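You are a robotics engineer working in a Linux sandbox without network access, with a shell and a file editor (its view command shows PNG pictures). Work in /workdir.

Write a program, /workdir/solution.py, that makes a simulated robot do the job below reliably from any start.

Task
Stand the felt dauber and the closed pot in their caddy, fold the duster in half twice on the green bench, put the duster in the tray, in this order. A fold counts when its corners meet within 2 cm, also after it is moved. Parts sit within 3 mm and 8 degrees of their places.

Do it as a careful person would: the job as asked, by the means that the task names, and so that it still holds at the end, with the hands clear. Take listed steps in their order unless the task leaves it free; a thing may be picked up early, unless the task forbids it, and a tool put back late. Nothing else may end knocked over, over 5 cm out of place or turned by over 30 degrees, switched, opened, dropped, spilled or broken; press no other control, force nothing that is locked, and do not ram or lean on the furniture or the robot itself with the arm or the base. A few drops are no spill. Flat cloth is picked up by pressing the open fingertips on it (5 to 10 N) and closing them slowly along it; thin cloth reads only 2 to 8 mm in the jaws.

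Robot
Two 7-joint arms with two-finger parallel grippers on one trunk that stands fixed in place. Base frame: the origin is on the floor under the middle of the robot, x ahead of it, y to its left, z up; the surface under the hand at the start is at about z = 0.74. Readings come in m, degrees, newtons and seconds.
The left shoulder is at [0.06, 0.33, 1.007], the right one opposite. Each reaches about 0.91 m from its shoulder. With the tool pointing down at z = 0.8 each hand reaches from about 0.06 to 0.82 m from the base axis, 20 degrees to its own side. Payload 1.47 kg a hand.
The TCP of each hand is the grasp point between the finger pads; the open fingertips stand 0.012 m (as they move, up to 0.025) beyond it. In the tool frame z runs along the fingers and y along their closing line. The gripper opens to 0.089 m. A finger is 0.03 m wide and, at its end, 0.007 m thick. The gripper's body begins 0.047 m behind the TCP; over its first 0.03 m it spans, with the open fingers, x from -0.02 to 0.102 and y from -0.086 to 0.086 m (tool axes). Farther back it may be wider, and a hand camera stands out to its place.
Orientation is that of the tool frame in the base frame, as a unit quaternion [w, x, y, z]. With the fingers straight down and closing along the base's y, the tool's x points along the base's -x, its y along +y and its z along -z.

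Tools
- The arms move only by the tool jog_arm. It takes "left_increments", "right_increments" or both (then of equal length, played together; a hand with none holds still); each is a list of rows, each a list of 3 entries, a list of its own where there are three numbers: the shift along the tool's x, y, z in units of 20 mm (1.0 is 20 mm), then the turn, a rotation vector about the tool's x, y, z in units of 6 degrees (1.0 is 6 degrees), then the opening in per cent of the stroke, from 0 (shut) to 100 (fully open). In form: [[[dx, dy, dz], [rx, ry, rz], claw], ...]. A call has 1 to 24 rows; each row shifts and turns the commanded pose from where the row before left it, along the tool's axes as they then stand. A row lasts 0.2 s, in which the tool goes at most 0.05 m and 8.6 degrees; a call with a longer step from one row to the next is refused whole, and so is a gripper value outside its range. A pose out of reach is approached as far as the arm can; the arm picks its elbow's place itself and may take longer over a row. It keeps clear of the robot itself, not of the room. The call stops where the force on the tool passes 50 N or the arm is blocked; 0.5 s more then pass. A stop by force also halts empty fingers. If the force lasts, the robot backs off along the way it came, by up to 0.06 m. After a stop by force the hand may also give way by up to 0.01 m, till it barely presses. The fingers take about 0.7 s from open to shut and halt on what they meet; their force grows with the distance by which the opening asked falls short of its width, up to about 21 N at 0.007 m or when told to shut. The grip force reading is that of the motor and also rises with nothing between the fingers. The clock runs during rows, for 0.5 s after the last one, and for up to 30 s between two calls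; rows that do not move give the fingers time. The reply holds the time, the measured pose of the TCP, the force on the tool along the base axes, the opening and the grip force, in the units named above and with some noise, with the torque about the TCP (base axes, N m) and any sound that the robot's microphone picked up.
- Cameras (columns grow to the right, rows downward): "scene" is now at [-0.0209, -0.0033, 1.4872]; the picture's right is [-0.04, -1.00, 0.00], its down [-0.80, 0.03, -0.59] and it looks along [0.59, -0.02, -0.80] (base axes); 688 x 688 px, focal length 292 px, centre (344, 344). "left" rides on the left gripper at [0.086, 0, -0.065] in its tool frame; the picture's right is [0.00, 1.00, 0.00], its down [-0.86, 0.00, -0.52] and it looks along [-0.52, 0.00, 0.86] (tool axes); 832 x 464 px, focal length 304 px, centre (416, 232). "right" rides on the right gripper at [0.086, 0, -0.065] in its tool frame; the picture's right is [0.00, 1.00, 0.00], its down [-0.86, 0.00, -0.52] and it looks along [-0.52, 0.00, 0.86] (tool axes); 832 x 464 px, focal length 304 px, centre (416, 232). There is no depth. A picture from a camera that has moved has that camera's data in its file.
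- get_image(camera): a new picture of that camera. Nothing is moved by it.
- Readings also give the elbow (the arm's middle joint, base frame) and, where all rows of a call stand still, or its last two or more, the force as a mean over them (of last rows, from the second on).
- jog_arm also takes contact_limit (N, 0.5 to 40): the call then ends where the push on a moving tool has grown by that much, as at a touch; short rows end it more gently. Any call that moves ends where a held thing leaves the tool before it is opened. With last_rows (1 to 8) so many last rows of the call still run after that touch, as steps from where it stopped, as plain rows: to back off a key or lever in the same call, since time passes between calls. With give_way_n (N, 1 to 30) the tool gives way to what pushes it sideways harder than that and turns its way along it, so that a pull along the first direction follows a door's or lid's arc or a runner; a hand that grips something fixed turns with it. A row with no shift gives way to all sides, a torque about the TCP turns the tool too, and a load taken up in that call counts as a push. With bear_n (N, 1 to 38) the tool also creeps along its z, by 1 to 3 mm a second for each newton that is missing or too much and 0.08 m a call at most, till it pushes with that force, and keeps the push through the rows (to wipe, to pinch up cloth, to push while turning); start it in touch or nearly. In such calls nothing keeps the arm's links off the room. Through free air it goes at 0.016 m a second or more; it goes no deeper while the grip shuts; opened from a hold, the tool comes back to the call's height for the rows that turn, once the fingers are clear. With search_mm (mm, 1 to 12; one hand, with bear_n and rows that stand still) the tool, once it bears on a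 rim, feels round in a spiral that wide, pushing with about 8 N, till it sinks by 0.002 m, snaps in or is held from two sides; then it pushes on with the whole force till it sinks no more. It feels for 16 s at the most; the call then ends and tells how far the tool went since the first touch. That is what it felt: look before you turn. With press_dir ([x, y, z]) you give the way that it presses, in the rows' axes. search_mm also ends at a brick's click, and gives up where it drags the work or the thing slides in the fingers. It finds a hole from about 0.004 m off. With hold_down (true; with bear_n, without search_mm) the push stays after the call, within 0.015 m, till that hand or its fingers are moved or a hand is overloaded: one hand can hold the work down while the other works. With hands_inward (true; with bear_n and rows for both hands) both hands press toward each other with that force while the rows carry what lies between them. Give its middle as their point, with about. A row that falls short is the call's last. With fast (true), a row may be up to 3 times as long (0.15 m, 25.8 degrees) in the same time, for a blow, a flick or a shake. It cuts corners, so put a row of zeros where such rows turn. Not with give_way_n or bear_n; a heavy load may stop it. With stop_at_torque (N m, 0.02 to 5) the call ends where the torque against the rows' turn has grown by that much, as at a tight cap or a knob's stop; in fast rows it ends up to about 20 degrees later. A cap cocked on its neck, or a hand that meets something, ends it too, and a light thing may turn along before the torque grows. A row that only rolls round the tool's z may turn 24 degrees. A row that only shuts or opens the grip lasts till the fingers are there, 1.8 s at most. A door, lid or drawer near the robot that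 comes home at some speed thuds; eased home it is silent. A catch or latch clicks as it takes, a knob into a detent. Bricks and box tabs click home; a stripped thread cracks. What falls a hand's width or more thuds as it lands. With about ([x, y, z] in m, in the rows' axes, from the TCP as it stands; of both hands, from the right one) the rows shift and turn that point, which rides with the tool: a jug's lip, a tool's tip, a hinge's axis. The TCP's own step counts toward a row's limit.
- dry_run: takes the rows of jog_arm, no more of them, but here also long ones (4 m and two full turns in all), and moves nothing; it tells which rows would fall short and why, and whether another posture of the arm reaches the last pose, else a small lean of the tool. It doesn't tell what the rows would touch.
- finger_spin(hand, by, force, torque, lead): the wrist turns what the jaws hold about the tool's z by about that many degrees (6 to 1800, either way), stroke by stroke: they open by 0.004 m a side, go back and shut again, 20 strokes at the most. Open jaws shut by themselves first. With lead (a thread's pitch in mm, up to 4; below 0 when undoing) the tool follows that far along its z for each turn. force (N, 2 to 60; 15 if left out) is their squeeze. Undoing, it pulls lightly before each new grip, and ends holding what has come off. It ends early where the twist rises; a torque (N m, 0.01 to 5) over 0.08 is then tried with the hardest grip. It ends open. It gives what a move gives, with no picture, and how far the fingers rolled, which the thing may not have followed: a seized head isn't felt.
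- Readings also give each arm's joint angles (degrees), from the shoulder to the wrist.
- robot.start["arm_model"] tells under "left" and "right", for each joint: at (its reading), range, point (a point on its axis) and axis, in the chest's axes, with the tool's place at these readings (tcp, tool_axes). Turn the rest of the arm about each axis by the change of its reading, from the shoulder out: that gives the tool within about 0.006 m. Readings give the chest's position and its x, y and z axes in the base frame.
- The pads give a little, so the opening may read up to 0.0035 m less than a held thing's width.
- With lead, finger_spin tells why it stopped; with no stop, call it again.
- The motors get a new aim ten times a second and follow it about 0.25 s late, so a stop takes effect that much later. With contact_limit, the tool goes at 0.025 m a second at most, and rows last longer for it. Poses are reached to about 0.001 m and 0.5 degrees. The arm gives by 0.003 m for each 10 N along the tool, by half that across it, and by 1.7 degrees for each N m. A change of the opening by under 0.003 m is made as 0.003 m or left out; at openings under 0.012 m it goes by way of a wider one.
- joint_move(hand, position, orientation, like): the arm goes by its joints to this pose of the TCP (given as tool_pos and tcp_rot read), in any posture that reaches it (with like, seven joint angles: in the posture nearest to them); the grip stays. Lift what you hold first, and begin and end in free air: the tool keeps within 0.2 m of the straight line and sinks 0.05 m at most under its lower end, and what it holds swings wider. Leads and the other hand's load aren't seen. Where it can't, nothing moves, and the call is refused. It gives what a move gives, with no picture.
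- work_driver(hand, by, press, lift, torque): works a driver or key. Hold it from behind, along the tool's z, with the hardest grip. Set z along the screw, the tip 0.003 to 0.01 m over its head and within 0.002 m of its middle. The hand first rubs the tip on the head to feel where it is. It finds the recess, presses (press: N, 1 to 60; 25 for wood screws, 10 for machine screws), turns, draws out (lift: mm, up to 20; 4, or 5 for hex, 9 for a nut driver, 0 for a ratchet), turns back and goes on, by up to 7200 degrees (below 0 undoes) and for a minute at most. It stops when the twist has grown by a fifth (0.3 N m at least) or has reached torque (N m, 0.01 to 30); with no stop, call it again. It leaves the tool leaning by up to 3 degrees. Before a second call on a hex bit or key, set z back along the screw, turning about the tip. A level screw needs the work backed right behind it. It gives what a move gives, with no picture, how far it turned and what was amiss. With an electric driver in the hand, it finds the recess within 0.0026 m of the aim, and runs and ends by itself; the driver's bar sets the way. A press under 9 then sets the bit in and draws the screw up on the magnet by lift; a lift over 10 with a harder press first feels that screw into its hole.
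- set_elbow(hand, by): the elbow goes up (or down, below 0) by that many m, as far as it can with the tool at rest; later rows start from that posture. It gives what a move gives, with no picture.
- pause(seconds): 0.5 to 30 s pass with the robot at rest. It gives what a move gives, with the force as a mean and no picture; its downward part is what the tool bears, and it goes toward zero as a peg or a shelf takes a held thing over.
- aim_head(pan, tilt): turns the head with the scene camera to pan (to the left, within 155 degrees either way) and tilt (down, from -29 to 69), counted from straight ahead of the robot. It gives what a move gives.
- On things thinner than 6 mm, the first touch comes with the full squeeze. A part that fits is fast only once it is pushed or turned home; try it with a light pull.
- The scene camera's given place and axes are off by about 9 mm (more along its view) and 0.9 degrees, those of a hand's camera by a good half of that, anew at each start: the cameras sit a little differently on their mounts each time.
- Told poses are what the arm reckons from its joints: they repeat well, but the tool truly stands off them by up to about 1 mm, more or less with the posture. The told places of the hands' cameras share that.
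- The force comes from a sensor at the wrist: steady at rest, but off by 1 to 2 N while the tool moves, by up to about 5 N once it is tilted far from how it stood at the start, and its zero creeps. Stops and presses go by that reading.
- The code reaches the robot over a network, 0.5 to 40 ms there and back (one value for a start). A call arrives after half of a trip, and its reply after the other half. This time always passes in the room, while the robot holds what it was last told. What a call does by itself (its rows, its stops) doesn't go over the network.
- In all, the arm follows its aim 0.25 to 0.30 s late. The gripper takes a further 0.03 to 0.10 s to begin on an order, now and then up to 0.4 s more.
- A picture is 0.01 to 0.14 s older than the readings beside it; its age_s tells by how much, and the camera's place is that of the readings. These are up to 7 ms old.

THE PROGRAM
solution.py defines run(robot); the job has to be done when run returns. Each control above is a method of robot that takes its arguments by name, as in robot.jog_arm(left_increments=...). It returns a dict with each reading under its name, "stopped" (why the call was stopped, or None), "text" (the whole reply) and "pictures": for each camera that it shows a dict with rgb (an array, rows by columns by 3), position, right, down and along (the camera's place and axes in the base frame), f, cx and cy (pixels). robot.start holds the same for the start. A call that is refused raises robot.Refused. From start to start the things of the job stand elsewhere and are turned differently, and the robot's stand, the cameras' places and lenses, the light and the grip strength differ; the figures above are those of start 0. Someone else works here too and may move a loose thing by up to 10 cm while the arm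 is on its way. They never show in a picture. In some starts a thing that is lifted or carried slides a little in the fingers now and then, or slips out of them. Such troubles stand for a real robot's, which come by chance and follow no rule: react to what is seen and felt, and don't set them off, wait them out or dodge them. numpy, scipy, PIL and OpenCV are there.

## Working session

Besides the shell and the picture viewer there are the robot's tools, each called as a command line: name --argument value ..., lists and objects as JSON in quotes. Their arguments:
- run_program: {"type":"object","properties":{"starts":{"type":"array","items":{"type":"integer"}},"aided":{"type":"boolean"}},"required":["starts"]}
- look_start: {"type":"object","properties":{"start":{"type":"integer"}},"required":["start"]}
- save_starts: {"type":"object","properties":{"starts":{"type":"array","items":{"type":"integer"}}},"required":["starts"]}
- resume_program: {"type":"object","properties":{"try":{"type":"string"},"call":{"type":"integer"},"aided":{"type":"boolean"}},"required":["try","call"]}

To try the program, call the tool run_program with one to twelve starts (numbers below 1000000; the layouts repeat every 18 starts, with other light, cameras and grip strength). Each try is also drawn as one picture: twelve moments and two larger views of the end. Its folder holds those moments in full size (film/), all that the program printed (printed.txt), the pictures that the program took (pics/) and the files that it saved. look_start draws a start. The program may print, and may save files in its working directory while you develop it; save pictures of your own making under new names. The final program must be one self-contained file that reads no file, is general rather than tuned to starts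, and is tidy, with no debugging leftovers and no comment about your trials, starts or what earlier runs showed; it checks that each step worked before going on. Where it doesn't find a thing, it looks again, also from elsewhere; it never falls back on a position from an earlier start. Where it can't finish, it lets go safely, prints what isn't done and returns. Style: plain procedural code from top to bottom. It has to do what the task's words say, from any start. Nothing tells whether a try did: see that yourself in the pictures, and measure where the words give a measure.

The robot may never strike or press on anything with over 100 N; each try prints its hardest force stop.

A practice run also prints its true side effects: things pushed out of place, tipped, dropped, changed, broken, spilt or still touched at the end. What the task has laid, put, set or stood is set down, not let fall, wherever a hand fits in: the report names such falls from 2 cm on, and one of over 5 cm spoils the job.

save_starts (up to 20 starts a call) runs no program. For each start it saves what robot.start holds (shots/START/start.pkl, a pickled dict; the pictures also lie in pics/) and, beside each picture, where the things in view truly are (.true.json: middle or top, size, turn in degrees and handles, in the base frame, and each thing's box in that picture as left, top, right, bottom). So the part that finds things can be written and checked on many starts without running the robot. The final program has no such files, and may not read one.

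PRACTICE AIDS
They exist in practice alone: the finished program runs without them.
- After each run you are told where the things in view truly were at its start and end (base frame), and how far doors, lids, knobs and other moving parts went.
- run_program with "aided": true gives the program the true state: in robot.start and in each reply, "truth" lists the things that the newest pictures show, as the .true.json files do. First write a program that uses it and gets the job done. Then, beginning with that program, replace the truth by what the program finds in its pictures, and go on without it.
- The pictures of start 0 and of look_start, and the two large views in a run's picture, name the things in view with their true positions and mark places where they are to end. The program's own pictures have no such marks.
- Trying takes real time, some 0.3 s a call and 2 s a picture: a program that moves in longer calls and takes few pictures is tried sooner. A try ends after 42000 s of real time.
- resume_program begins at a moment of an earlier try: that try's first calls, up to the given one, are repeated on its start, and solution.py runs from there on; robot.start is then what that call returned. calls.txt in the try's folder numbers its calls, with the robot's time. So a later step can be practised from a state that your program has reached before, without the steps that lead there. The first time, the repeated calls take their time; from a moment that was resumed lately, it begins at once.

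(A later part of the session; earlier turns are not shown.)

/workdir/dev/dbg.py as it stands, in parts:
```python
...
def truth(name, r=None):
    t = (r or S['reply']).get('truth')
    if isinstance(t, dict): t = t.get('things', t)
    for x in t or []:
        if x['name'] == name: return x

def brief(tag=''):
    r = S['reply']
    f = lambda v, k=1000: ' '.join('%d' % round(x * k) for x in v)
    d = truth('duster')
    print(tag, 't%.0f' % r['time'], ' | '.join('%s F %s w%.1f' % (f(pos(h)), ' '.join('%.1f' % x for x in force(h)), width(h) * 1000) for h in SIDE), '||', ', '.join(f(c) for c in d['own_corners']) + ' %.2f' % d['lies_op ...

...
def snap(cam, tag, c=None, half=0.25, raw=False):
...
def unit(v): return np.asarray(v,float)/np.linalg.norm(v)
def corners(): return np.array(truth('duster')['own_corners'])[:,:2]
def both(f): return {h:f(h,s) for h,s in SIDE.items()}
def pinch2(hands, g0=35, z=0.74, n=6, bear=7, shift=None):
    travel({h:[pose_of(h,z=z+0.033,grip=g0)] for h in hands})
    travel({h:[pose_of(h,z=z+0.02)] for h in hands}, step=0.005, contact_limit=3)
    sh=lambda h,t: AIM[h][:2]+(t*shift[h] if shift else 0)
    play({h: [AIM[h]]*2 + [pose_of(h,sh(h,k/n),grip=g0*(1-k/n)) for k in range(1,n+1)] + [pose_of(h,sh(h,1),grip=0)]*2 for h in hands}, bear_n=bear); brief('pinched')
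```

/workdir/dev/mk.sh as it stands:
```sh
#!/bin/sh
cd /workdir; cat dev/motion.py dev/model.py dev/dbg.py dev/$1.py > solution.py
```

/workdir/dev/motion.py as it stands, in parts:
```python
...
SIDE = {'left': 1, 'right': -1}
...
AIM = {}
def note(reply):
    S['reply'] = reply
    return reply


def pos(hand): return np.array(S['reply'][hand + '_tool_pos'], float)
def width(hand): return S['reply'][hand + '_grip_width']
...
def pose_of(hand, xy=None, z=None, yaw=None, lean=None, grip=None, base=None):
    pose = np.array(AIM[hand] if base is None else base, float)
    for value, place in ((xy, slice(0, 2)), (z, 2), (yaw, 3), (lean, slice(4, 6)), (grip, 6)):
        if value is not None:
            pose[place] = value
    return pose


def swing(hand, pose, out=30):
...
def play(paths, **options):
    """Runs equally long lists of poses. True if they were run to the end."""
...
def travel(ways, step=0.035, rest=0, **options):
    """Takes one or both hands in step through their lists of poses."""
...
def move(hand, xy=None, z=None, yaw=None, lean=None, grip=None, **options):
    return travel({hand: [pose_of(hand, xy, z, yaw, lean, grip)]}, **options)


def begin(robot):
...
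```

View /workdir/dev/v.png

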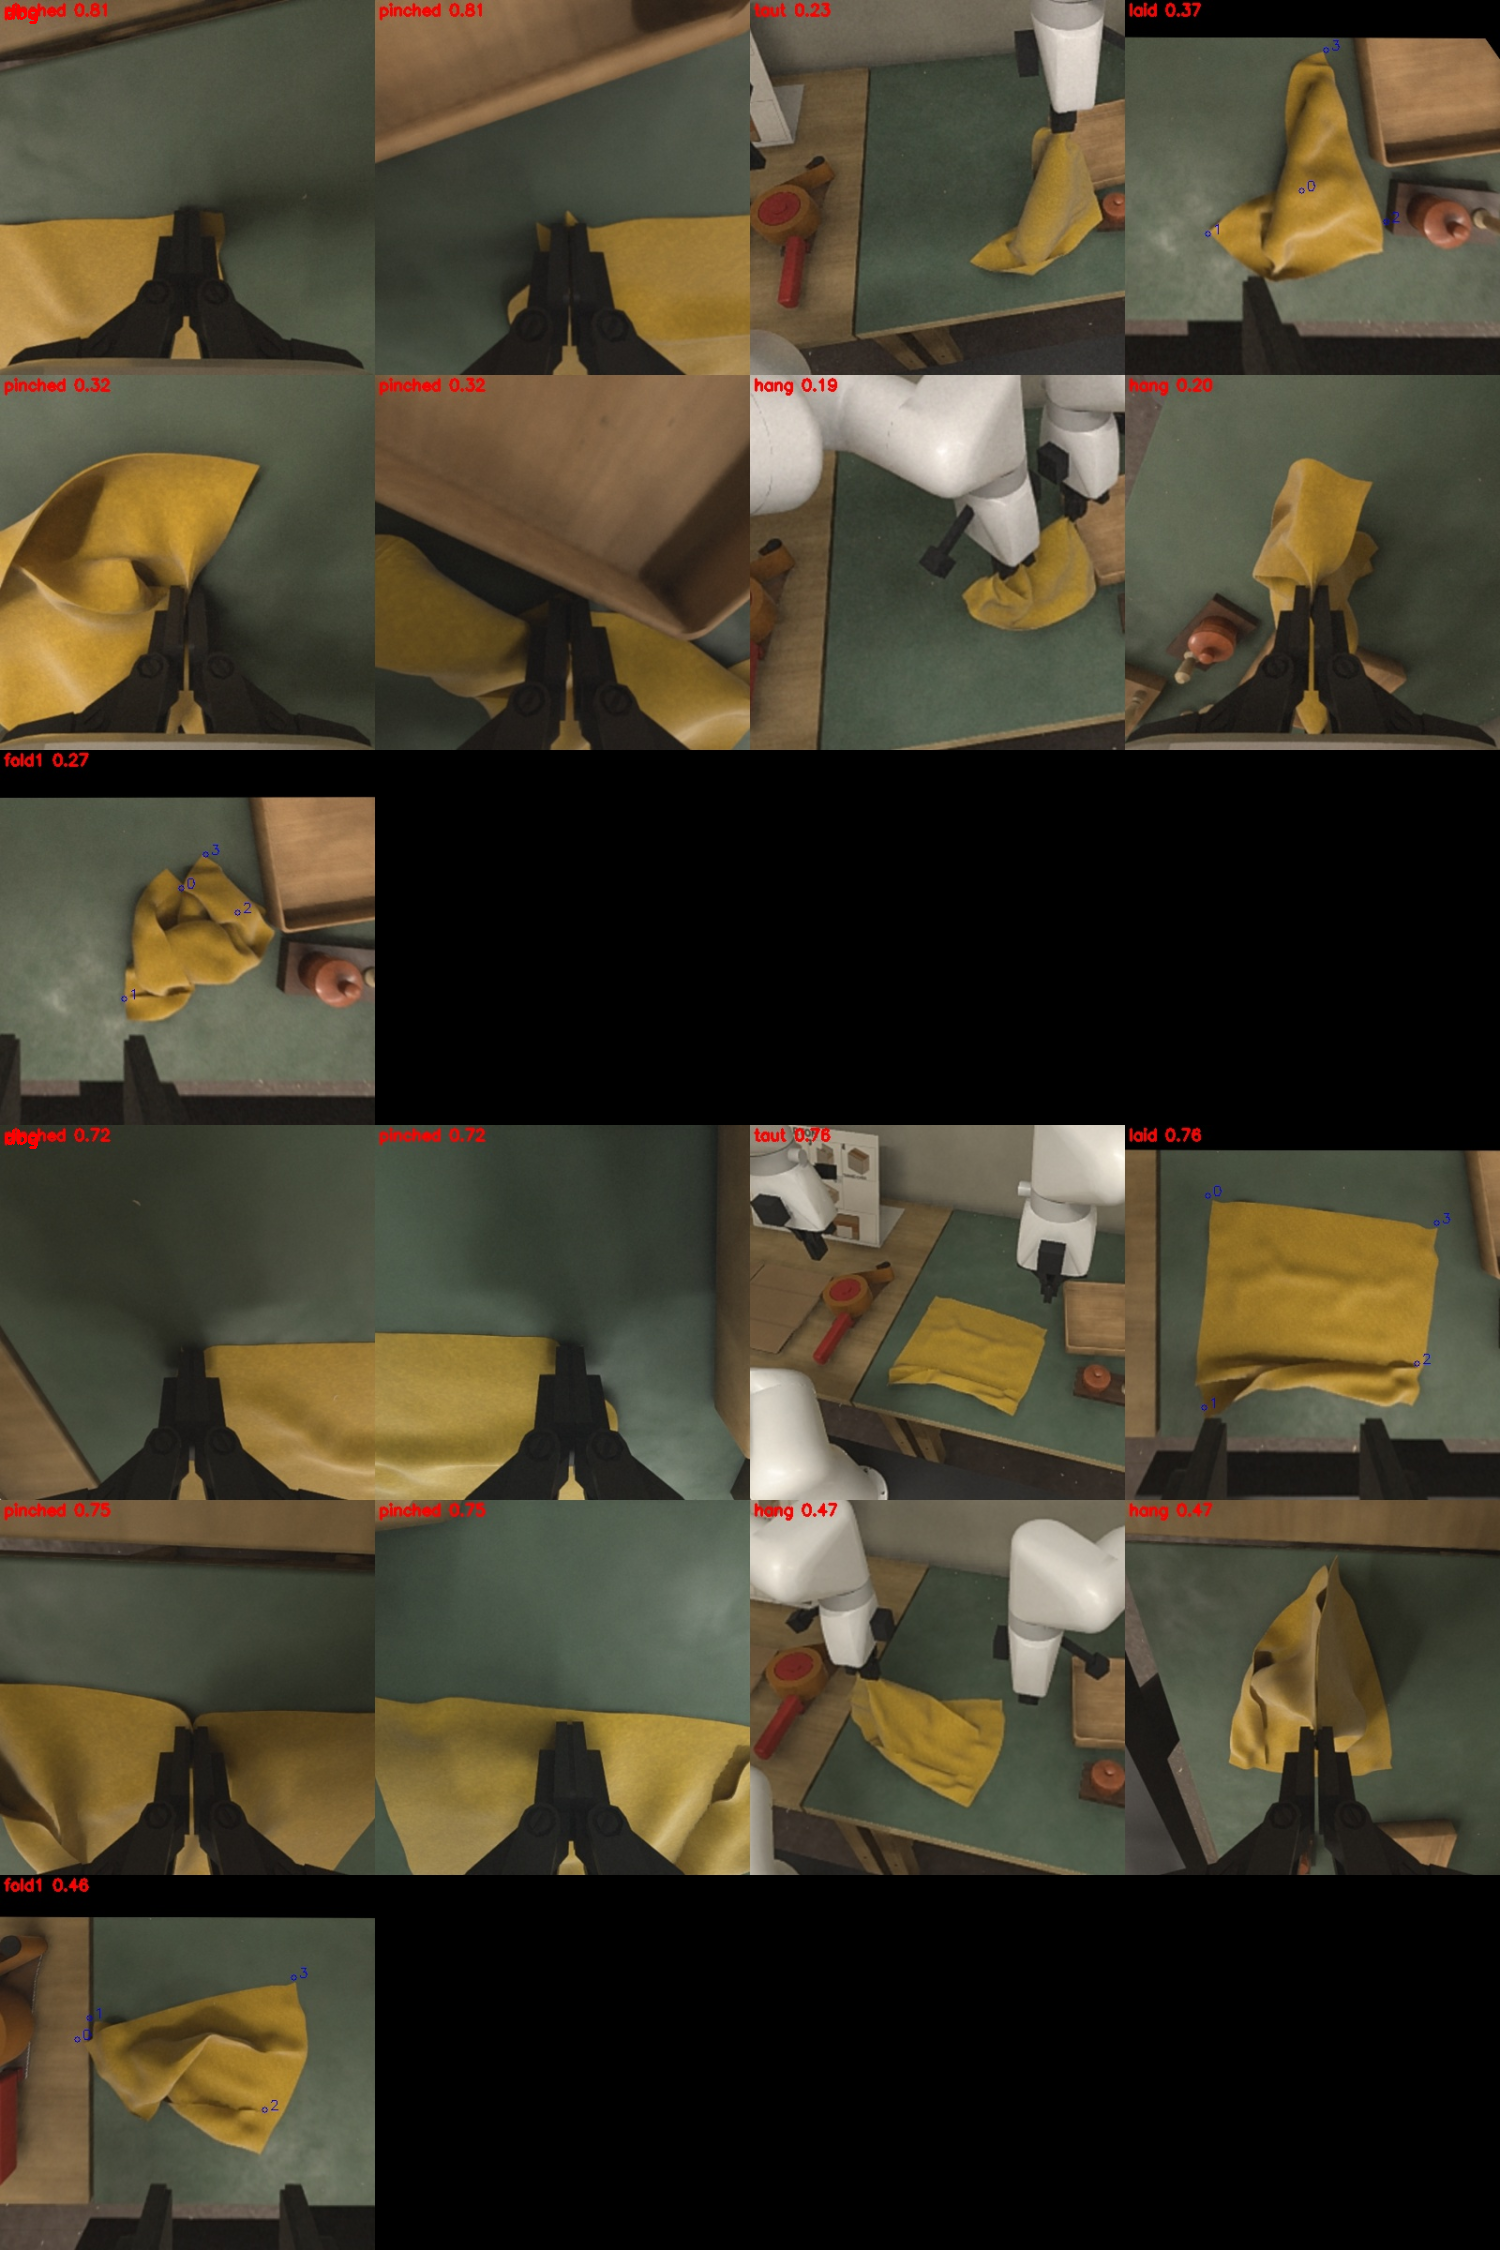

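```bash
cd /workdir; cat >> dev/dbg.py <<'EOF'

import builtins
LOG=open('log.txt','w')
def print(*a): builtins.print(*a,file=LOG,flush=True)
EOF
cat > dev/e9.py <<'EOF'
def run(robot):
    begin(robot); note(robot.pause(seconds=0.5))
    h='left'
    def test(tag,xy,yaw,g0,bear=7,n=6):
        if abs(yaw-AIM[h][3])>50: move(h,z=0.85); swing(h,pose_of(h,xy,0.85,yaw))
        move(h,xy,0.80,yaw,grip=g0)
        print(tag,g0,bear,(np.array(xy)*1000).round())
        pinch2([h],g0,n=n,bear=bear)
        snap(h,'%s %d %d w%.1f'%(tag,g0,bear,width(h)*1000),raw=True)
        travel({h:[pose_of(h,z=0.79),pose_of(h,z=0.769),pose_of(h,z=0.769,grip=g0),pose_of(h,z=0.769,grip=g0),pose_of(h,z=0.80,grip=g0)]},0.02); brief('   freed')
    for g0,bear,dy in [(50,7,0),(50,7,0.01),(65,7,0),(65,7,0.01),(50,5,0.02),(35,10,0)]:
        C=corners(); e=unit(C[0]-C[3]); n=np.array([-e[1],e[0]]); th=np.degrees(np.arctan2(e[1],e[0]))-90
        test('edge',(C[0]+C[3])/2+0.016*n+dy*e,180+th,g0,bear)
    for g0,d in [(50,0.035),(65,0.04),(65,0.025)]:
        C=corners(); e=unit(C[0]-C[3]); n=np.array([-e[1],e[0]]); th=np.degrees(np.arctan2(e[1],e[0]))-90
        test('diag%d'%(d*1000),C[0]+d*unit(n-e),135+th,g0)
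    for g0,d in [(50,0.03),(65,0.036),(65,0.02)]:
        C=corners(); e=unit(C[0]-C[3]); n=np.array([-e[1],e[0]]); th=np.degrees(np.arctan2(e[1],e[0]))-90
        test('along%d'%(d*1000),C[3]+d*e+0.018*n,180+th,g0)
EOF
dev/mk.sh e9
```

```text
(no output)
```

resume_program --try "010_start3" --call 47 --aided true

```text
start 3: the program ran to its end; ended at 228 s after 75 calls; force stops 0; side effects: none; picture: runs/013_start3/film.png
truly, at the start (base frame, m): caddy middle [0.4, -0.1, 0.748], turned -90.0 degrees; turned pot middle [0.301, -0.05, 0.759], turned 38.0 degrees; turned lid middle [0.372, 0.063, 0.756], turned -110.0 degrees; felt dauber middle [0.384, -0.203, 0.767], turned 22.0 degrees; duster middle [0.463, 0.233, 0.756], its own corners [[0.508, 0.251, 0.741], [0.549, 0.168, 0.761], [0.335, 0.225, 0.741], [0.469, 0.322, 0.741]], 29% lying open; green bench top [0.59, -0.22, 0.74], turned 180.0 degrees; tray top [0.589, -0.086, 0.745], turned -80.0 degrees; maple pillar middle [0.362, -0.273, 0.822], turned -90.0 degrees; maple pillar middle [0.362, -0.321, 0.822], turned -90.0 degrees; maple pillar middle [0.362, -0.369, 0.822], turned -90.0 degrees; red candle middle [0.308, -0.273, 0.78], turned -90.0 degrees; red candle middle [0.308, -0.321, 0.78], turned -90.0 degrees; maple pillar middle [0.362, -0.417, 0.822], turned -90.0 degrees; vane wheel middle [0.528, -0.33, 0.763], turned -90.0 degrees; pillar rack middle [0.335, -0.345, 0.752], turned -90.0 degrees; red candle middle [0.308, -0.369, 0.78], turned -90.0 degrees
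truly, at the end (base frame, m): caddy middle [0.4, -0.1, 0.748], turned -90.0 degrees; turned pot middle [0.4, -0.073, 0.763], turned 39.0 degrees; turned lid middle [0.4, -0.073, 0.79], turned -110.0 degrees; felt dauber middle [0.399, -0.142, 0.771], turned 22.0 degrees; duster middle [0.467, 0.232, 0.745], its own corners [[0.603, 0.3, 0.741], [0.345, 0.387, 0.768], [0.418, 0.095, 0.747], [0.611, 0.129, 0.741]], 69% lying open; green bench top [0.59, -0.22, 0.74], turned 180.0 degrees; tray top [0.589, -0.086, 0.745], turned -80.0 degrees; maple pillar middle [0.362, -0.273, 0.822], turned -90.0 degrees; maple pillar middle [0.362, -0.321, 0.822], turned -90.0 degrees; maple pillar middle [0.362, -0.369, 0.822], turned -90.0 degrees; red candle middle [0.308, -0.273, 0.78], turned -90.0 degrees; tray middle [0.589, -0.086, 0.755], turned -80.0 degrees; red candle middle [0.308, -0.321, 0.78], turned -90.0 degrees; maple pillar middle [0.362, -0.417, 0.822], turned -90.0 degrees; red candle middle [0.308, -0.369, 0.78], turned -90.0 degrees; pillar rack middle [0.335, -0.345, 0.752], turned -90.0 degrees
```

```bash
cd /workdir; cat runs/013_start3/log.txt | sed 's/| [^|]*||/||/'; cp runs/013_start3/dbg.jpg dev/v.jpg
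```

```text
edge 50 7 [527. 208.]
pinched t100 528 207 766 F -0.1 0.1 6.1 w1.9 || 573 343 741, 311 366 770, 348 81 741, 535 68 741 0.67
   freed t103 526 208 796 F 0.2 0.2 -0.1 w44.9 || 567 353 741, 309 365 770, 345 80 741, 531 58 741 0.70
edge 50 7 [534. 217.]
pinched t109 535 216 766 F -0.8 0.6 8.0 w2.4 || 586 323 741, 299 364 768, 360 83 741, 546 77 741 0.66
   freed t112 533 218 797 F 0.2 -0.2 -0.1 w44.4 || 580 356 741, 297 364 768, 359 82 741, 545 70 741 0.70
edge 65 7 [547. 215.]
pinched t123 548 216 766 F 0.7 -0.2 7.0 w2.9 || 593 325 741, 300 367 767, 375 84 741, 564 93 741 0.66
   freed t126 546 217 796 F 0.4 0.0 -0.2 w58.0 || 590 336 741, 298 366 765, 376 86 744, 564 99 741 0.67
edge 65 7 [562. 229.]
pinched t137 562 228 766 F -0.4 0.2 7.4 w2.4 || 594 314 741, 300 369 765, 388 83 746, 582 129 741 0.66
   freed t140 560 230 796 F 0.0 -0.2 -0.1 w58.0 || 592 327 741, 299 369 765, 387 83 746, 580 121 741 0.68
edge 50 5 [571. 245.]
pinched t146 570 246 766 F 0.4 0.8 4.3 w1.9 || 597 301 741, 306 373 762, 396 87 747, 589 139 741 0.64
   freed t148 570 246 798 F 0.2 0.0 -0.2 w44.9 || 598 314 741, 306 373 761, 391 84 747, 582 121 741 0.67
edge 35 10 [574. 219.]
pinched t154 575 217 766 F -0.7 -1.6 10.0 w1.6 || 599 314 741, 306 373 761, 395 86 747, 588 136 741 0.65
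   freed t156 573 218 794 F 0.1 0.0 -0.1 w30.4 || 599 314 741, 306 373 761, 395 86 747, 587 129 741 0.66
diag35 50 7 [573. 291.]
pinched t163 572 292 766 F -0.5 0.0 7.3 w1.9 || 585 298 740, 317 379 764, 394 87 747, 588 128 741 0.66
   freed t166 571 293 796 F 0.1 -0.2 -0.2 w44.4 || 610 315 741, 320 380 764, 394 87 747, 588 128 741 0.68
diag40 65 7 [579. 290.]
pinched t173 579 290 766 F 1.3 0.0 6.4 w9.6 || 592 298 740, 339 383 768, 400 91 748, 595 124 741 0.66
   freed t176 578 291 797 F 0.4 0.1 0.0 w58.0 || 615 312 741, 334 384 766, 400 91 747, 596 122 741 0.68
diag25 65 7 [596. 296.]
pinched t187 595 296 766 F -0.5 -0.2 7.0 w2.4 || 595 296 741, 344 386 768, 402 92 748, 597 120 741 0.67
   freed t190 594 297 796 F 0.1 -0.4 0.0 w57.6 || 601 298 741, 345 388 767, 402 92 747, 597 120 741 0.68
along30 50 7 [580. 150.]
pinched t197 581 150 766 F 0.1 -1.2 6.4 w1.9 || 602 298 741, 345 388 767, 407 94 748, 599 136 741 0.67
   freed t200 579 152 796 F -0.1 -0.1 -0.2 w44.4 || 602 298 741, 345 388 767, 407 94 747, 601 118 741 0.69
along36 65 7 [583. 154.]
pinched t212 583 154 766 F -0.1 -1.2 6.3 w2.4 || 603 299 741, 345 388 767, 413 96 748, 603 140 741 0.67
   freed t214 582 155 796 F 0.1 0.1 -0.1 w57.6 || 603 299 741, 345 388 767, 412 96 747, 607 125 741 0.69
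along20 65 7 [589. 145.]
pinched t225 589 145 766 F -1.1 0.7 8.3 w2.4 || 603 300 741, 345 387 767, 419 95 747, 602 146 741 0.67
   freed t228 587 145 796 F 0.2 -0.1 -0.3 w58.0 || 603 300 741, 345 387 768, 418 95 747, 611 129 741 0.69
```

View /workdir/dev/v.jpg

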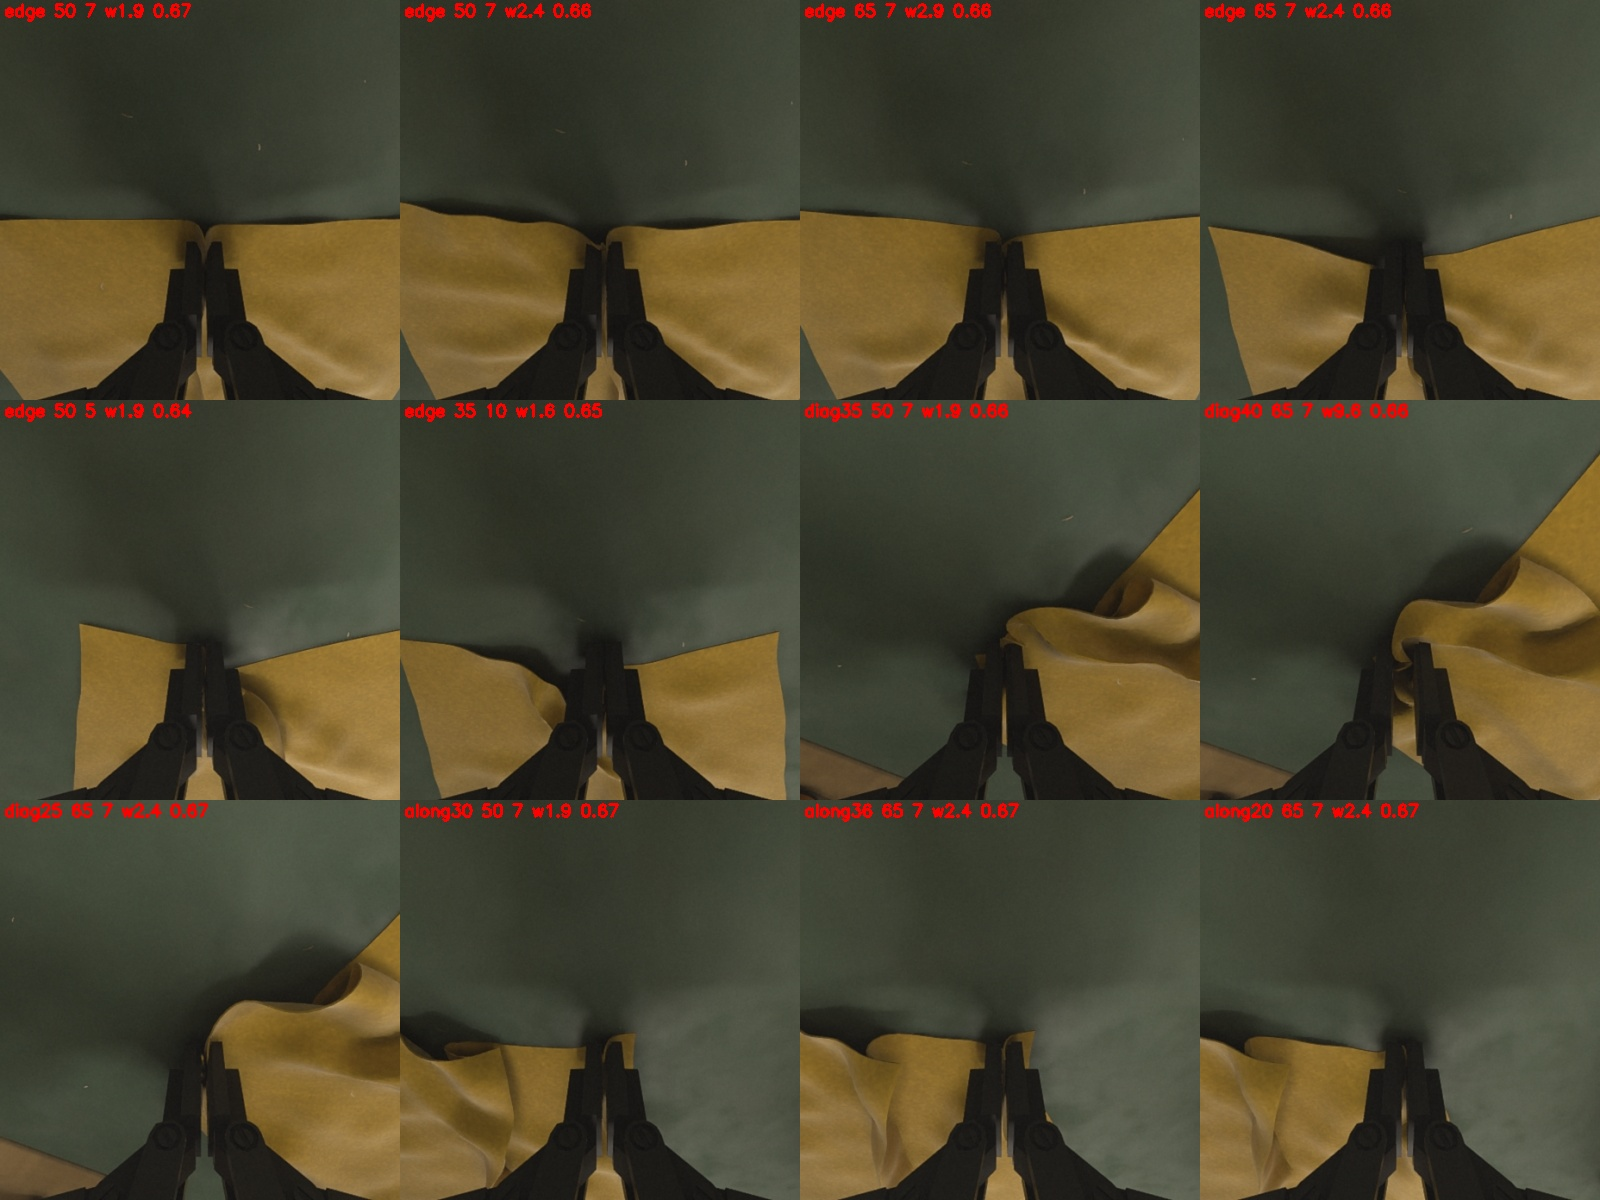

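```bash
cd /workdir; cat >> dev/dbg.py <<'EOF'

def unpinch(hands, g1=50, n=5, bear=4, shift=None):
    sh=lambda h,t: AIM[h][:2]+(t*shift[h] if shift else 0)
    play({h: [AIM[h]]*3 + [pose_of(h,sh(h,k/n),grip=g1*k/n) for k in range(1,n+1)] + [pose_of(h,sh(h,1),grip=g1)] for h in hands}, bear_n=bear); brief('unpinched')
def ang(v): return np.degrees(np.arctan2(v[1],v[0]))
def near(a,b,m=360): return b+(a-b+m/2)%m-m/2
EOF
cat > dev/e10.py <<'EOF'
def run(robot):
    begin(robot); note(robot.pause(seconds=0.5))
    b=truth('green bench')['top']; x0=b[0]-.34; y1=b[1]+.64
    yc=y1-0.17; xc=max(x0+0.025,0.32)+0.15
    C=corners()
    e=unit(C[0]-C[3]); n=np.array([-e[1],e[0]]); th=ang(e)-90
    a,b=(0.026,0.017)
    P={'left':C[0]+a*n-b*e,'right':C[3]+a*n+b*e}
    for h,s in SIDE.items(): swing(h,pose_of(h,P[h],0.85,s*270+th))
    pinch2(SIDE,55)
    if min(map(width,SIDE))<0.0008: return
    r=np.linalg.norm(P['left']-P['right'])/2-0.015
    way=lambda W:both(lambda h,s:[pose_of(h,(x,yc+s*r),z,s*270,lean=(l,0),grip=g) for x,z,l,g in W])
    travel(way([(xc+0.05,0.85,0,0),(xc-0.1,1.07,0,0)])); brief('up')
    travel(both(lambda h,s:[pose_of(h,(xc-0.1,yc+s*0.2))]),step=0.005,contact_limit=2.5); brief('taut')
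    r=(pos('left')[1]-pos('right')[1])/2-0.004
    snap('scene','taut',c=(xc-0.1,yc,0.95),raw=150)
    travel(way([(xc-0.17,1.05,0,0),(xc-0.15,1.0,0,0),(xc+0.08,0.78,0,0),(xc+0.10,0.769,0,0)]),0.025); brief('laid')
    unpinch(SIDE,55,shift=both(lambda h,s:np.array([0.024,0])))
    travel(both(lambda h,s:[pose_of(h,z=0.85)])); brief('open')
    def view(tag):
        move('right',(0.45,-0.25),0.95)
        swing('left',pose_of('left',(xc+0.03,yc),1.05,180))
        move('left',grip=100)
        snap('left',tag,half=0.2)
    view('laid')
    C=corners()
    e=unit(C[0]+C[1]-C[3]-C[2]); th=ang(e)-90
    P={'left':(C[0]+C[1])/2-0.017*e,'right':(C[2]+C[3])/2+0.017*e}
    for h,s in SIDE.items(): swing(h,pose_of(h,P[h],0.85,s*270+th))
    pinch2(SIDE,50)
    snap('left','pinched',raw=True); snap('right','pinched',raw=True)
    if min(map(width,SIDE))<0.0008: return
    n=np.array([-e[1],e[0]])
    way=lambda W:both(lambda h,s:[pose_of(h,P[h]+x*n,z,lean=-l*n,grip=g) for x,z,l,g in W])
    travel(way([(0,0.91,0,0)]),0.02,rest=2); brief('up')
    snap('left','hang',raw=True)
    travel(way([(-0.1,0.91,0,0),(-0.09,0.87,0,0),(0.0,0.775,30,0),(0.02,0.772,30,0)]),0.02); brief('laid')
    snap('left','laid',raw=True)
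    travel(way([(0.02,0.775,30,25),(0.02,0.775,30,25),(0.06,0.80,30,25),(0.06,0.9,0,25)]),0.02); brief('open')
    view('fold1')
EOF
dev/mk.sh e10
```

```text
(no output)
```

resume_program --try "010_start3" --call 47 --aided true

```text
start 3: the program ran to its end; ended at 154 s after 32 calls; force stops 0; side effects: none; picture: runs/014_start3/film.png
truly, at the start (base frame, m): caddy middle [0.4, -0.1, 0.748], turned -90.0 degrees; turned pot middle [0.301, -0.05, 0.759], turned 38.0 degrees; turned lid middle [0.372, 0.063, 0.756], turned -110.0 degrees; felt dauber middle [0.384, -0.203, 0.767], turned 22.0 degrees; duster middle [0.463, 0.233, 0.756], its own corners [[0.508, 0.251, 0.741], [0.549, 0.168, 0.761], [0.335, 0.225, 0.741], [0.469, 0.322, 0.741]], 29% lying open; green bench top [0.59, -0.22, 0.74], turned 180.0 degrees; tray top [0.589, -0.086, 0.745], turned -80.0 degrees; maple pillar middle [0.362, -0.273, 0.822], turned -90.0 degrees; maple pillar middle [0.362, -0.321, 0.822], turned -90.0 degrees; maple pillar middle [0.362, -0.369, 0.822], turned -90.0 degrees; red candle middle [0.308, -0.273, 0.78], turned -90.0 degrees; red candle middle [0.308, -0.321, 0.78], turned -90.0 degrees; maple pillar middle [0.362, -0.417, 0.822], turned -90.0 degrees; vane wheel middle [0.528, -0.33, 0.763], turned -90.0 degrees; pillar rack middle [0.335, -0.345, 0.752], turned -90.0 degrees; red candle middle [0.308, -0.369, 0.78], turned -90.0 degrees
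truly, at the end (base frame, m): caddy middle [0.4, -0.1, 0.748], turned -90.0 degrees; turned pot middle [0.4, -0.073, 0.763], turned 39.0 degrees; turned lid middle [0.4, -0.073, 0.79], turned -110.0 degrees; felt dauber middle [0.399, -0.142, 0.771], turned 22.0 degrees; duster middle [0.501, 0.249, 0.745], its own corners [[0.489, 0.391, 0.741], [0.524, 0.418, 0.741], [0.536, 0.112, 0.741], [0.555, 0.085, 0.741]], 41% lying open; green bench top [0.59, -0.22, 0.74], turned 180.0 degrees; tray top [0.589, -0.086, 0.745], turned -80.0 degrees; maple pillar middle [0.362, -0.273, 0.822], turned -90.0 degrees; maple pillar middle [0.362, -0.321, 0.822], turned -90.0 degrees; maple pillar middle [0.362, -0.369, 0.822], turned -90.0 degrees; red candle middle [0.308, -0.273, 0.78], turned -90.0 degrees; vane wheel middle [0.528, -0.33, 0.763], turned -90.0 degrees; maple pillar middle [0.362, -0.417, 0.822], turned -90.0 degrees; red candle middle [0.308, -0.321, 0.78], turned -90.0 degrees; pillar rack middle [0.335, -0.345, 0.752], turned -90.0 degrees; red candle middle [0.308, -0.369, 0.78], turned -90.0 degrees
truly, parts that move: postal carton back top flap turns from 90 (shut) to 0 (open) degrees: 0 at the start, 0 to 0 on the way, 0 at the end; postal carton back wall turns from 90 (shut) to 0 (open) degrees: 178 at the start, 178 to 178 on the way, 178 at the end; postal carton back bottom flap turns from 90 (shut) to 0 (open) degrees: 0 at the start, 0 to 0 on the way, 0 at the end; postal carton right wall turns from 90 (shut) to 0 (open) degrees: 2 at the start, 2 to 2 on the way, 2 at the end; postal carton right top flap turns from 90 (shut) to 0 (open) degrees: -0 at the start, -0 to -0 on the way, -0 at the end; postal carton right bottom flap turns from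 90 (shut) to 0 (open) degrees: -0 at the start, -0 to -0 on the way, -0 at the end
```

```bash
cd /workdir; cat runs/014_start3/log.txt; cp runs/014_start3/dbg.jpg dev/v.jpg
```

```text
pinched t105 537 348 766 F -0.9 -0.1 8.1 w1.9 | 498 71 766 F -0.3 0.7 5.8 w1.9 || 545 365 740, 289 367 765, 349 79 748, 508 53 740 0.73
up t107 369 375 1065 F 0.6 -0.4 -0.5 w1.9 | 371 124 1065 F 0.0 0.1 -0.4 w1.9 || 375 389 1029, 383 393 776, 369 91 778, 377 110 1026 0.15
taut t109 370 398 1066 F 0.0 -0.5 -0.3 w1.9 | 372 102 1067 F -0.1 1.2 0.6 w1.9 || 375 406 1026, 381 395 776, 370 94 778, 377 90 1026 0.07
laid t114 571 395 769 F 0.1 0.1 0.2 w1.9 | 570 107 769 F -0.3 0.3 -0.2 w1.9 || 558 402 740, 304 398 741, 305 92 741, 585 97 741 0.87
unpinched t116 594 395 765 F -0.6 -0.2 2.6 w48.8 | 593 107 765 F -0.8 0.1 3.4 w48.8 || 558 402 740, 307 394 741, 314 87 741, 626 97 740 0.90
open t118 594 395 849 F 0.3 -0.1 0.0 w48.4 | 594 107 849 F 0.1 0.1 0.5 w48.8 || 556 402 741, 307 394 741, 314 87 741, 625 97 741 0.90
pinched t135 434 381 766 F -1.7 0.2 6.5 w1.9 | 468 110 766 F -0.5 0.5 7.2 w1.9 || 547 402 741, 329 396 741, 334 87 741, 608 95 741 0.82
up t138 432 382 908 F 0.0 0.0 -0.4 w1.9 | 467 109 907 F 0.0 -0.2 0.1 w1.9 || 499 391 741, 438 407 781, 466 106 745, 470 83 742 0.19
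laid t143 413 379 770 F 0.3 -0.2 0.0 w1.9 | 447 106 769 F 0.6 0.3 0.0 w1.9 || 489 391 741, 523 418 741, 535 112 741, 555 85 741 0.41
open t146 372 375 897 F -0.1 -0.2 -1.0 w22.1 | 406 102 896 F -0.1 0.2 -0.4 w22.1 || 489 391 741, 524 418 741, 536 112 741, 555 85 741 0.41
```

View /workdir/dev/v.jpg

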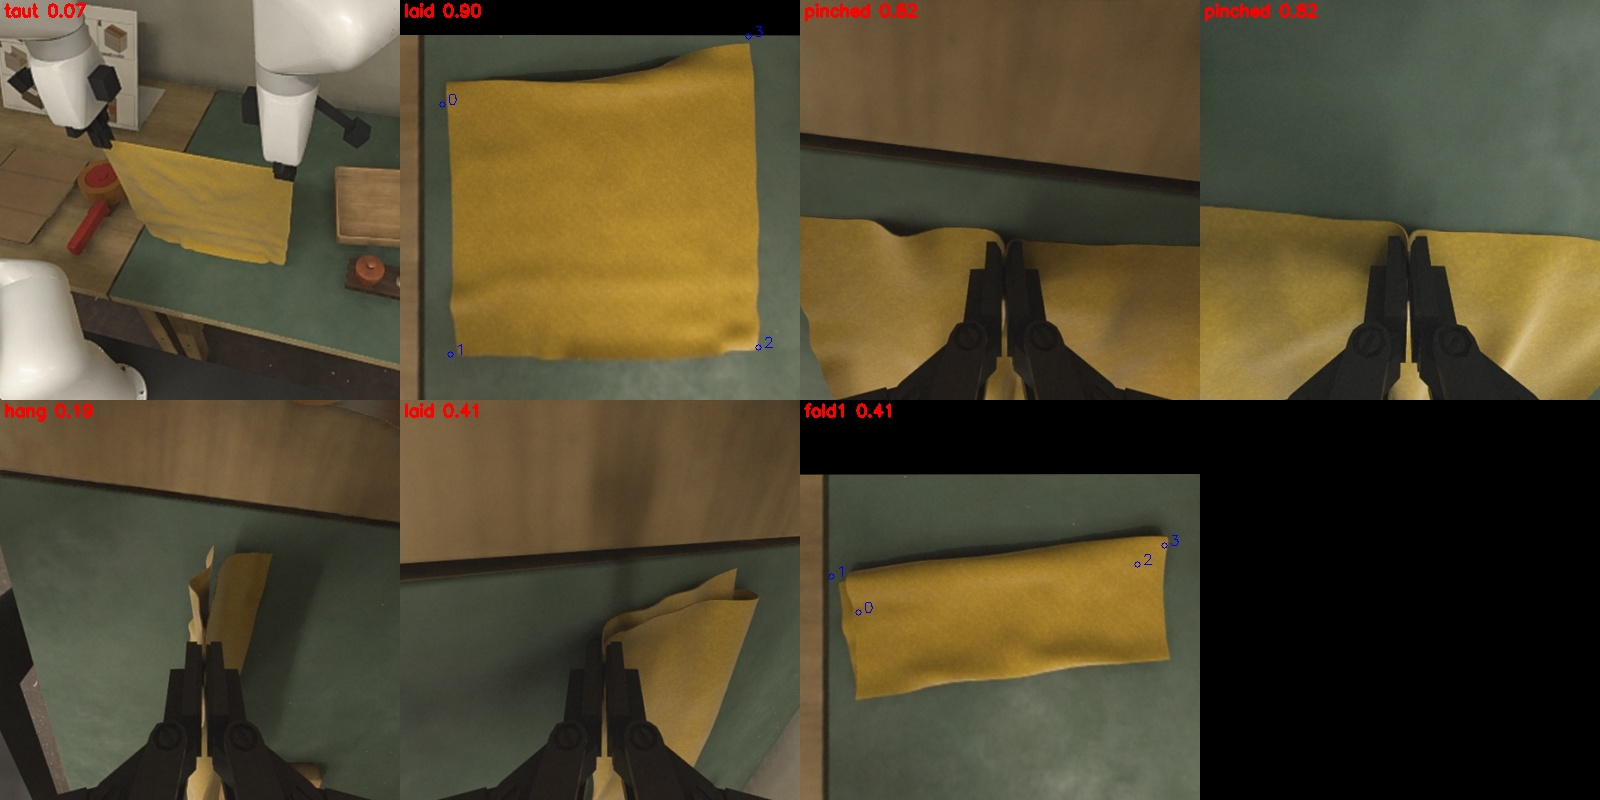

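```bash
cd /workdir; sed -n 58,68p runs/014_start3/calls.txt; cat > dev/e11.py <<'EOF'
def gaps(tag):
    C=np.array(truth('duster')['own_corners']); d=lambda i,j:np.linalg.norm(C[i]-C[j])*1000
    print(tag,'01 %.0f 23 %.0f 03 %.0f 12 %.0f 02 %.0f 13 %.0f'%(d(0,1),d(2,3),d(0,3),d(1,2),d(0,2),d(1,3)))
def run(robot):
    begin(robot); note(robot.pause(seconds=0.5))
    b=truth('green bench')['top']; x0=b[0]-.34; y1=b[1]+.64
    yc=y1-0.17; xc=max(x0+0.025,0.32)+0.15
    def view(tag):
        move('right',(0.45,-0.25),0.95)
        swing('left',pose_of('left',(xc+0.03,yc),1.0,180))
        move('left',grip=100)
        snap('left',tag,half=0.2); gaps(tag)
    C=corners()
    e=unit(C[1]-C[2]); th=ang(e)-90; n=np.array([-e[1],e[0]]); L=np.linalg.norm(C[1]-C[2])
    P={'left':C[1]-n*L/2-0.017*e,'right':C[2]-n*L/2+0.017*e}
    for h,s in SIDE.items(): swing(h,pose_of(h,P[h],0.85,s*90+th))
    pinch2(SIDE,50)
    if min(map(width,SIDE))<0.0008: return
    way=lambda W:both(lambda h,s:[pose_of(h,P[h]+x*n,z,lean=-l*n,grip=g) for x,z,l,g in W])
    travel(way([(0,0.93,0,0),(-0.12,0.93,0,0)]),0.02,rest=3); brief('up'); gaps('up')
    snap('scene','hang',c=(xc+0.1,yc,0.85),raw=120)
    travel(way([(-0.11,0.88,0,0),(-0.01,0.785,20,0),(0.05,0.772,30,0)]),0.02); brief('laid')
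    travel(way([(0.05,0.775,30,25),(0.05,0.775,30,25),(0.09,0.80,30,25),(0.09,0.9,0,25)]),0.02); brief('open')
    view('fold1')
    C=corners(); a=(C[0]+C[1])/2; b=(C[2]+C[3])/2
    e=unit(a-b); th=ang(e)-90; n=np.array([-e[1],e[0]]); p=(a+b)/2+n*L/4
    h='left'
    swing(h,pose_of(h,p,0.85,180+th))
    pinch2([h],55); snap(h,'pinched',raw=True)
    if width(h)<0.0008: return
    way=lambda W:{h:[pose_of(h,p+x*e,z,lean=l*e,grip=g) for x,z,l,g in W]}
    travel(way([(0,0.93,0,0),(0.12,0.93,0,0)]),0.02,rest=3); brief('up'); gaps('up')
    snap('scene','hang',c=(*(p+0.12*e),0.85),raw=80)
    travel(way([(0.11,0.88,0,0),(0.01,0.785,20,0),(-0.05,0.775,30,0)]),0.02); brief('laid')
    travel(way([(-0.05,0.778,30,30),(-0.05,0.778,30,30),(-0.09,0.80,30,30),(-0.09,0.9,0,30)]),0.02); brief('open')
    view('fold2')
EOF
dev/mk.sh e11
```

```text
58 116.2 s jog_arm
59 117.5 s jog_arm
60 120.5 s jog_arm
61 122.8 s joint_move
62 123.9 s jog_arm
63 123.9 s get_image
64 126.4 s joint_move
65 128.9 s joint_move
66 130.1 s jog_arm
67 131.3 s jog_arm
68 135.1 s jog_arm
```

resume_program --try "014_start3" --call 63 --aided true

```text
start 3: the program ran to its end; ended at 179 s after 27 calls; force stops 0; side effects: none; picture: runs/015_start3/film.png
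truly, at the start (base frame, m): caddy middle [0.4, -0.1, 0.748], turned -90.0 degrees; turned pot middle [0.301, -0.05, 0.759], turned 38.0 degrees; turned lid middle [0.372, 0.063, 0.756], turned -110.0 degrees; felt dauber middle [0.384, -0.203, 0.767], turned 22.0 degrees; duster middle [0.463, 0.233, 0.756], its own corners [[0.508, 0.251, 0.741], [0.549, 0.168, 0.761], [0.335, 0.225, 0.741], [0.469, 0.322, 0.741]], 29% lying open; green bench top [0.59, -0.22, 0.74], turned 180.0 degrees; tray top [0.589, -0.086, 0.745], turned -80.0 degrees; maple pillar middle [0.362, -0.273, 0.822], turned -90.0 degrees; maple pillar middle [0.362, -0.321, 0.822], turned -90.0 degrees; maple pillar middle [0.362, -0.369, 0.822], turned -90.0 degrees; red candle middle [0.308, -0.273, 0.78], turned -90.0 degrees; red candle middle [0.308, -0.321, 0.78], turned -90.0 degrees; maple pillar middle [0.362, -0.417, 0.822], turned -90.0 degrees; vane wheel middle [0.528, -0.33, 0.763], turned -90.0 degrees; pillar rack middle [0.335, -0.345, 0.752], turned -90.0 degrees; red candle middle [0.308, -0.369, 0.78], turned -90.0 degrees
truly, at the end (base frame, m): caddy middle [0.4, -0.1, 0.748], turned -90.0 degrees; turned pot middle [0.4, -0.073, 0.763], turned 39.0 degrees; turned lid middle [0.4, -0.073, 0.79], turned -110.0 degrees; felt dauber middle [0.399, -0.142, 0.771], turned 22.0 degrees; duster middle [0.478, 0.265, 0.753], its own corners [[0.533, 0.339, 0.741], [0.533, 0.335, 0.741], [0.47, 0.329, 0.742], [0.498, 0.257, 0.741]], 22% lying open; green bench top [0.59, -0.22, 0.74], turned 180.0 degrees; tray top [0.589, -0.086, 0.745], turned -80.0 degrees; maple pillar middle [0.362, -0.273, 0.822], turned -90.0 degrees; maple pillar middle [0.362, -0.321, 0.822],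 turned -90.0 degrees; maple pillar middle [0.362, -0.369, 0.822], turned -90.0 degrees; red candle middle [0.308, -0.273, 0.78], turned -90.0 degrees; vane wheel middle [0.528, -0.33, 0.763], turned -90.0 degrees; maple pillar middle [0.362, -0.417, 0.822], turned -90.0 degrees; red candle middle [0.308, -0.321, 0.78], turned -90.0 degrees; pillar rack middle [0.335, -0.345, 0.752], turned -90.0 degrees; red candle middle [0.308, -0.369, 0.78], turned -90.0 degrees
truly, parts that move: postal carton back top flap turns from 90 (shut) to 0 (open) degrees: 0 at the start, 0 to 0 on the way, 0 at the end; postal carton back wall turns from 90 (shut) to 0 (open) degrees: 178 at the start, 178 to 178 on the way, 178 at the end; postal carton back bottom flap turns from 90 (shut) to 0 (open) degrees: 0 at the start, 0 to 0 on the way, 0 at the end; postal carton right wall turns from 90 (shut) to 0 (open) degrees: 2 at the start, 2 to 2 on the way, 2 at the end; postal carton right top flap turns from 90 (shut) to 0 (open) degrees: -0 at the start, -0 to -0 on the way, -0 at the end; postal carton right bottom flap turns from 90 (shut) to 0 (open) degrees: -0 at the start, -0 to -0 on the way, -0 at the end
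```

```bash
cd /workdir; cat runs/015_start3/log.txt; cp runs/015_start3/dbg.jpg dev/v.jpg
```

```text
pinched t136 461 380 766 F -0.4 0.6 7.4 w1.9 | 468 109 766 F -0.2 -0.3 5.8 w1.9 || 543 402 741, 324 394 741, 333 85 741, 607 95 741 0.81
up t140 581 384 927 F 0.2 -0.1 -0.2 w1.9 | 587 110 925 F 0.1 -0.2 0.0 w1.9 || 594 407 761, 592 399 763, 587 92 762, 596 91 758 0.09
up 01 8 23 10 03 316 12 307 02 315 13 308
laid t144 410 379 769 F 0.5 0.0 0.2 w1.9 | 416 105 768 F 0.7 0.5 0.3 w1.9 || 563 404 741, 562 398 741, 507 94 741, 571 92 741 0.48
SHORT [' as the arm can: row 8 (row 8: joint 1, 5 at its end (1 is at the shoulder); short by 0.007 m and 2.0 degrees)']
open t146 370 378 851 F 0.6 -0.2 0.2 w22.1 | 377 104 855 F 0.5 0.1 0.2 w22.1 || 563 404 741, 562 398 741, 508 94 741, 571 92 741 0.49
fold1 01 6 23 63 03 312 12 309 02 315 13 306
pinched t166 475 252 769 F 1.0 -0.5 5.5 w7.2 | 448 -250 951 F 0.3 0.4 0.1 w22.1 || 557 386 742, 556 382 741, 491 106 741, 545 96 741 0.44
up t170 482 373 928 F 0.0 -0.1 -0.2 w2.9 | 448 -250 951 F 0.5 0.3 0.2 w22.1 || 533 383 760, 530 384 758, 493 363 741, 512 321 741 0.09
up 01 4 23 46 03 68 12 46 02 49 13 68
laid t174 469 202 772 F 0.0 0.3 0.2 w2.9 | 448 -250 951 F 0.2 0.3 -0.1 w22.1 || 535 337 741, 535 334 741, 470 329 743, 500 259 741 0.21
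open t176 467 163 896 F 0.3 0.0 -0.1 w26.8 | 448 -250 951 F 0.6 0.2 0.3 w22.1 || 533 339 741, 533 335 741, 470 329 742, 498 257 741 0.22
fold2 01 4 23 77 03 89 12 63 02 64 13 85
```

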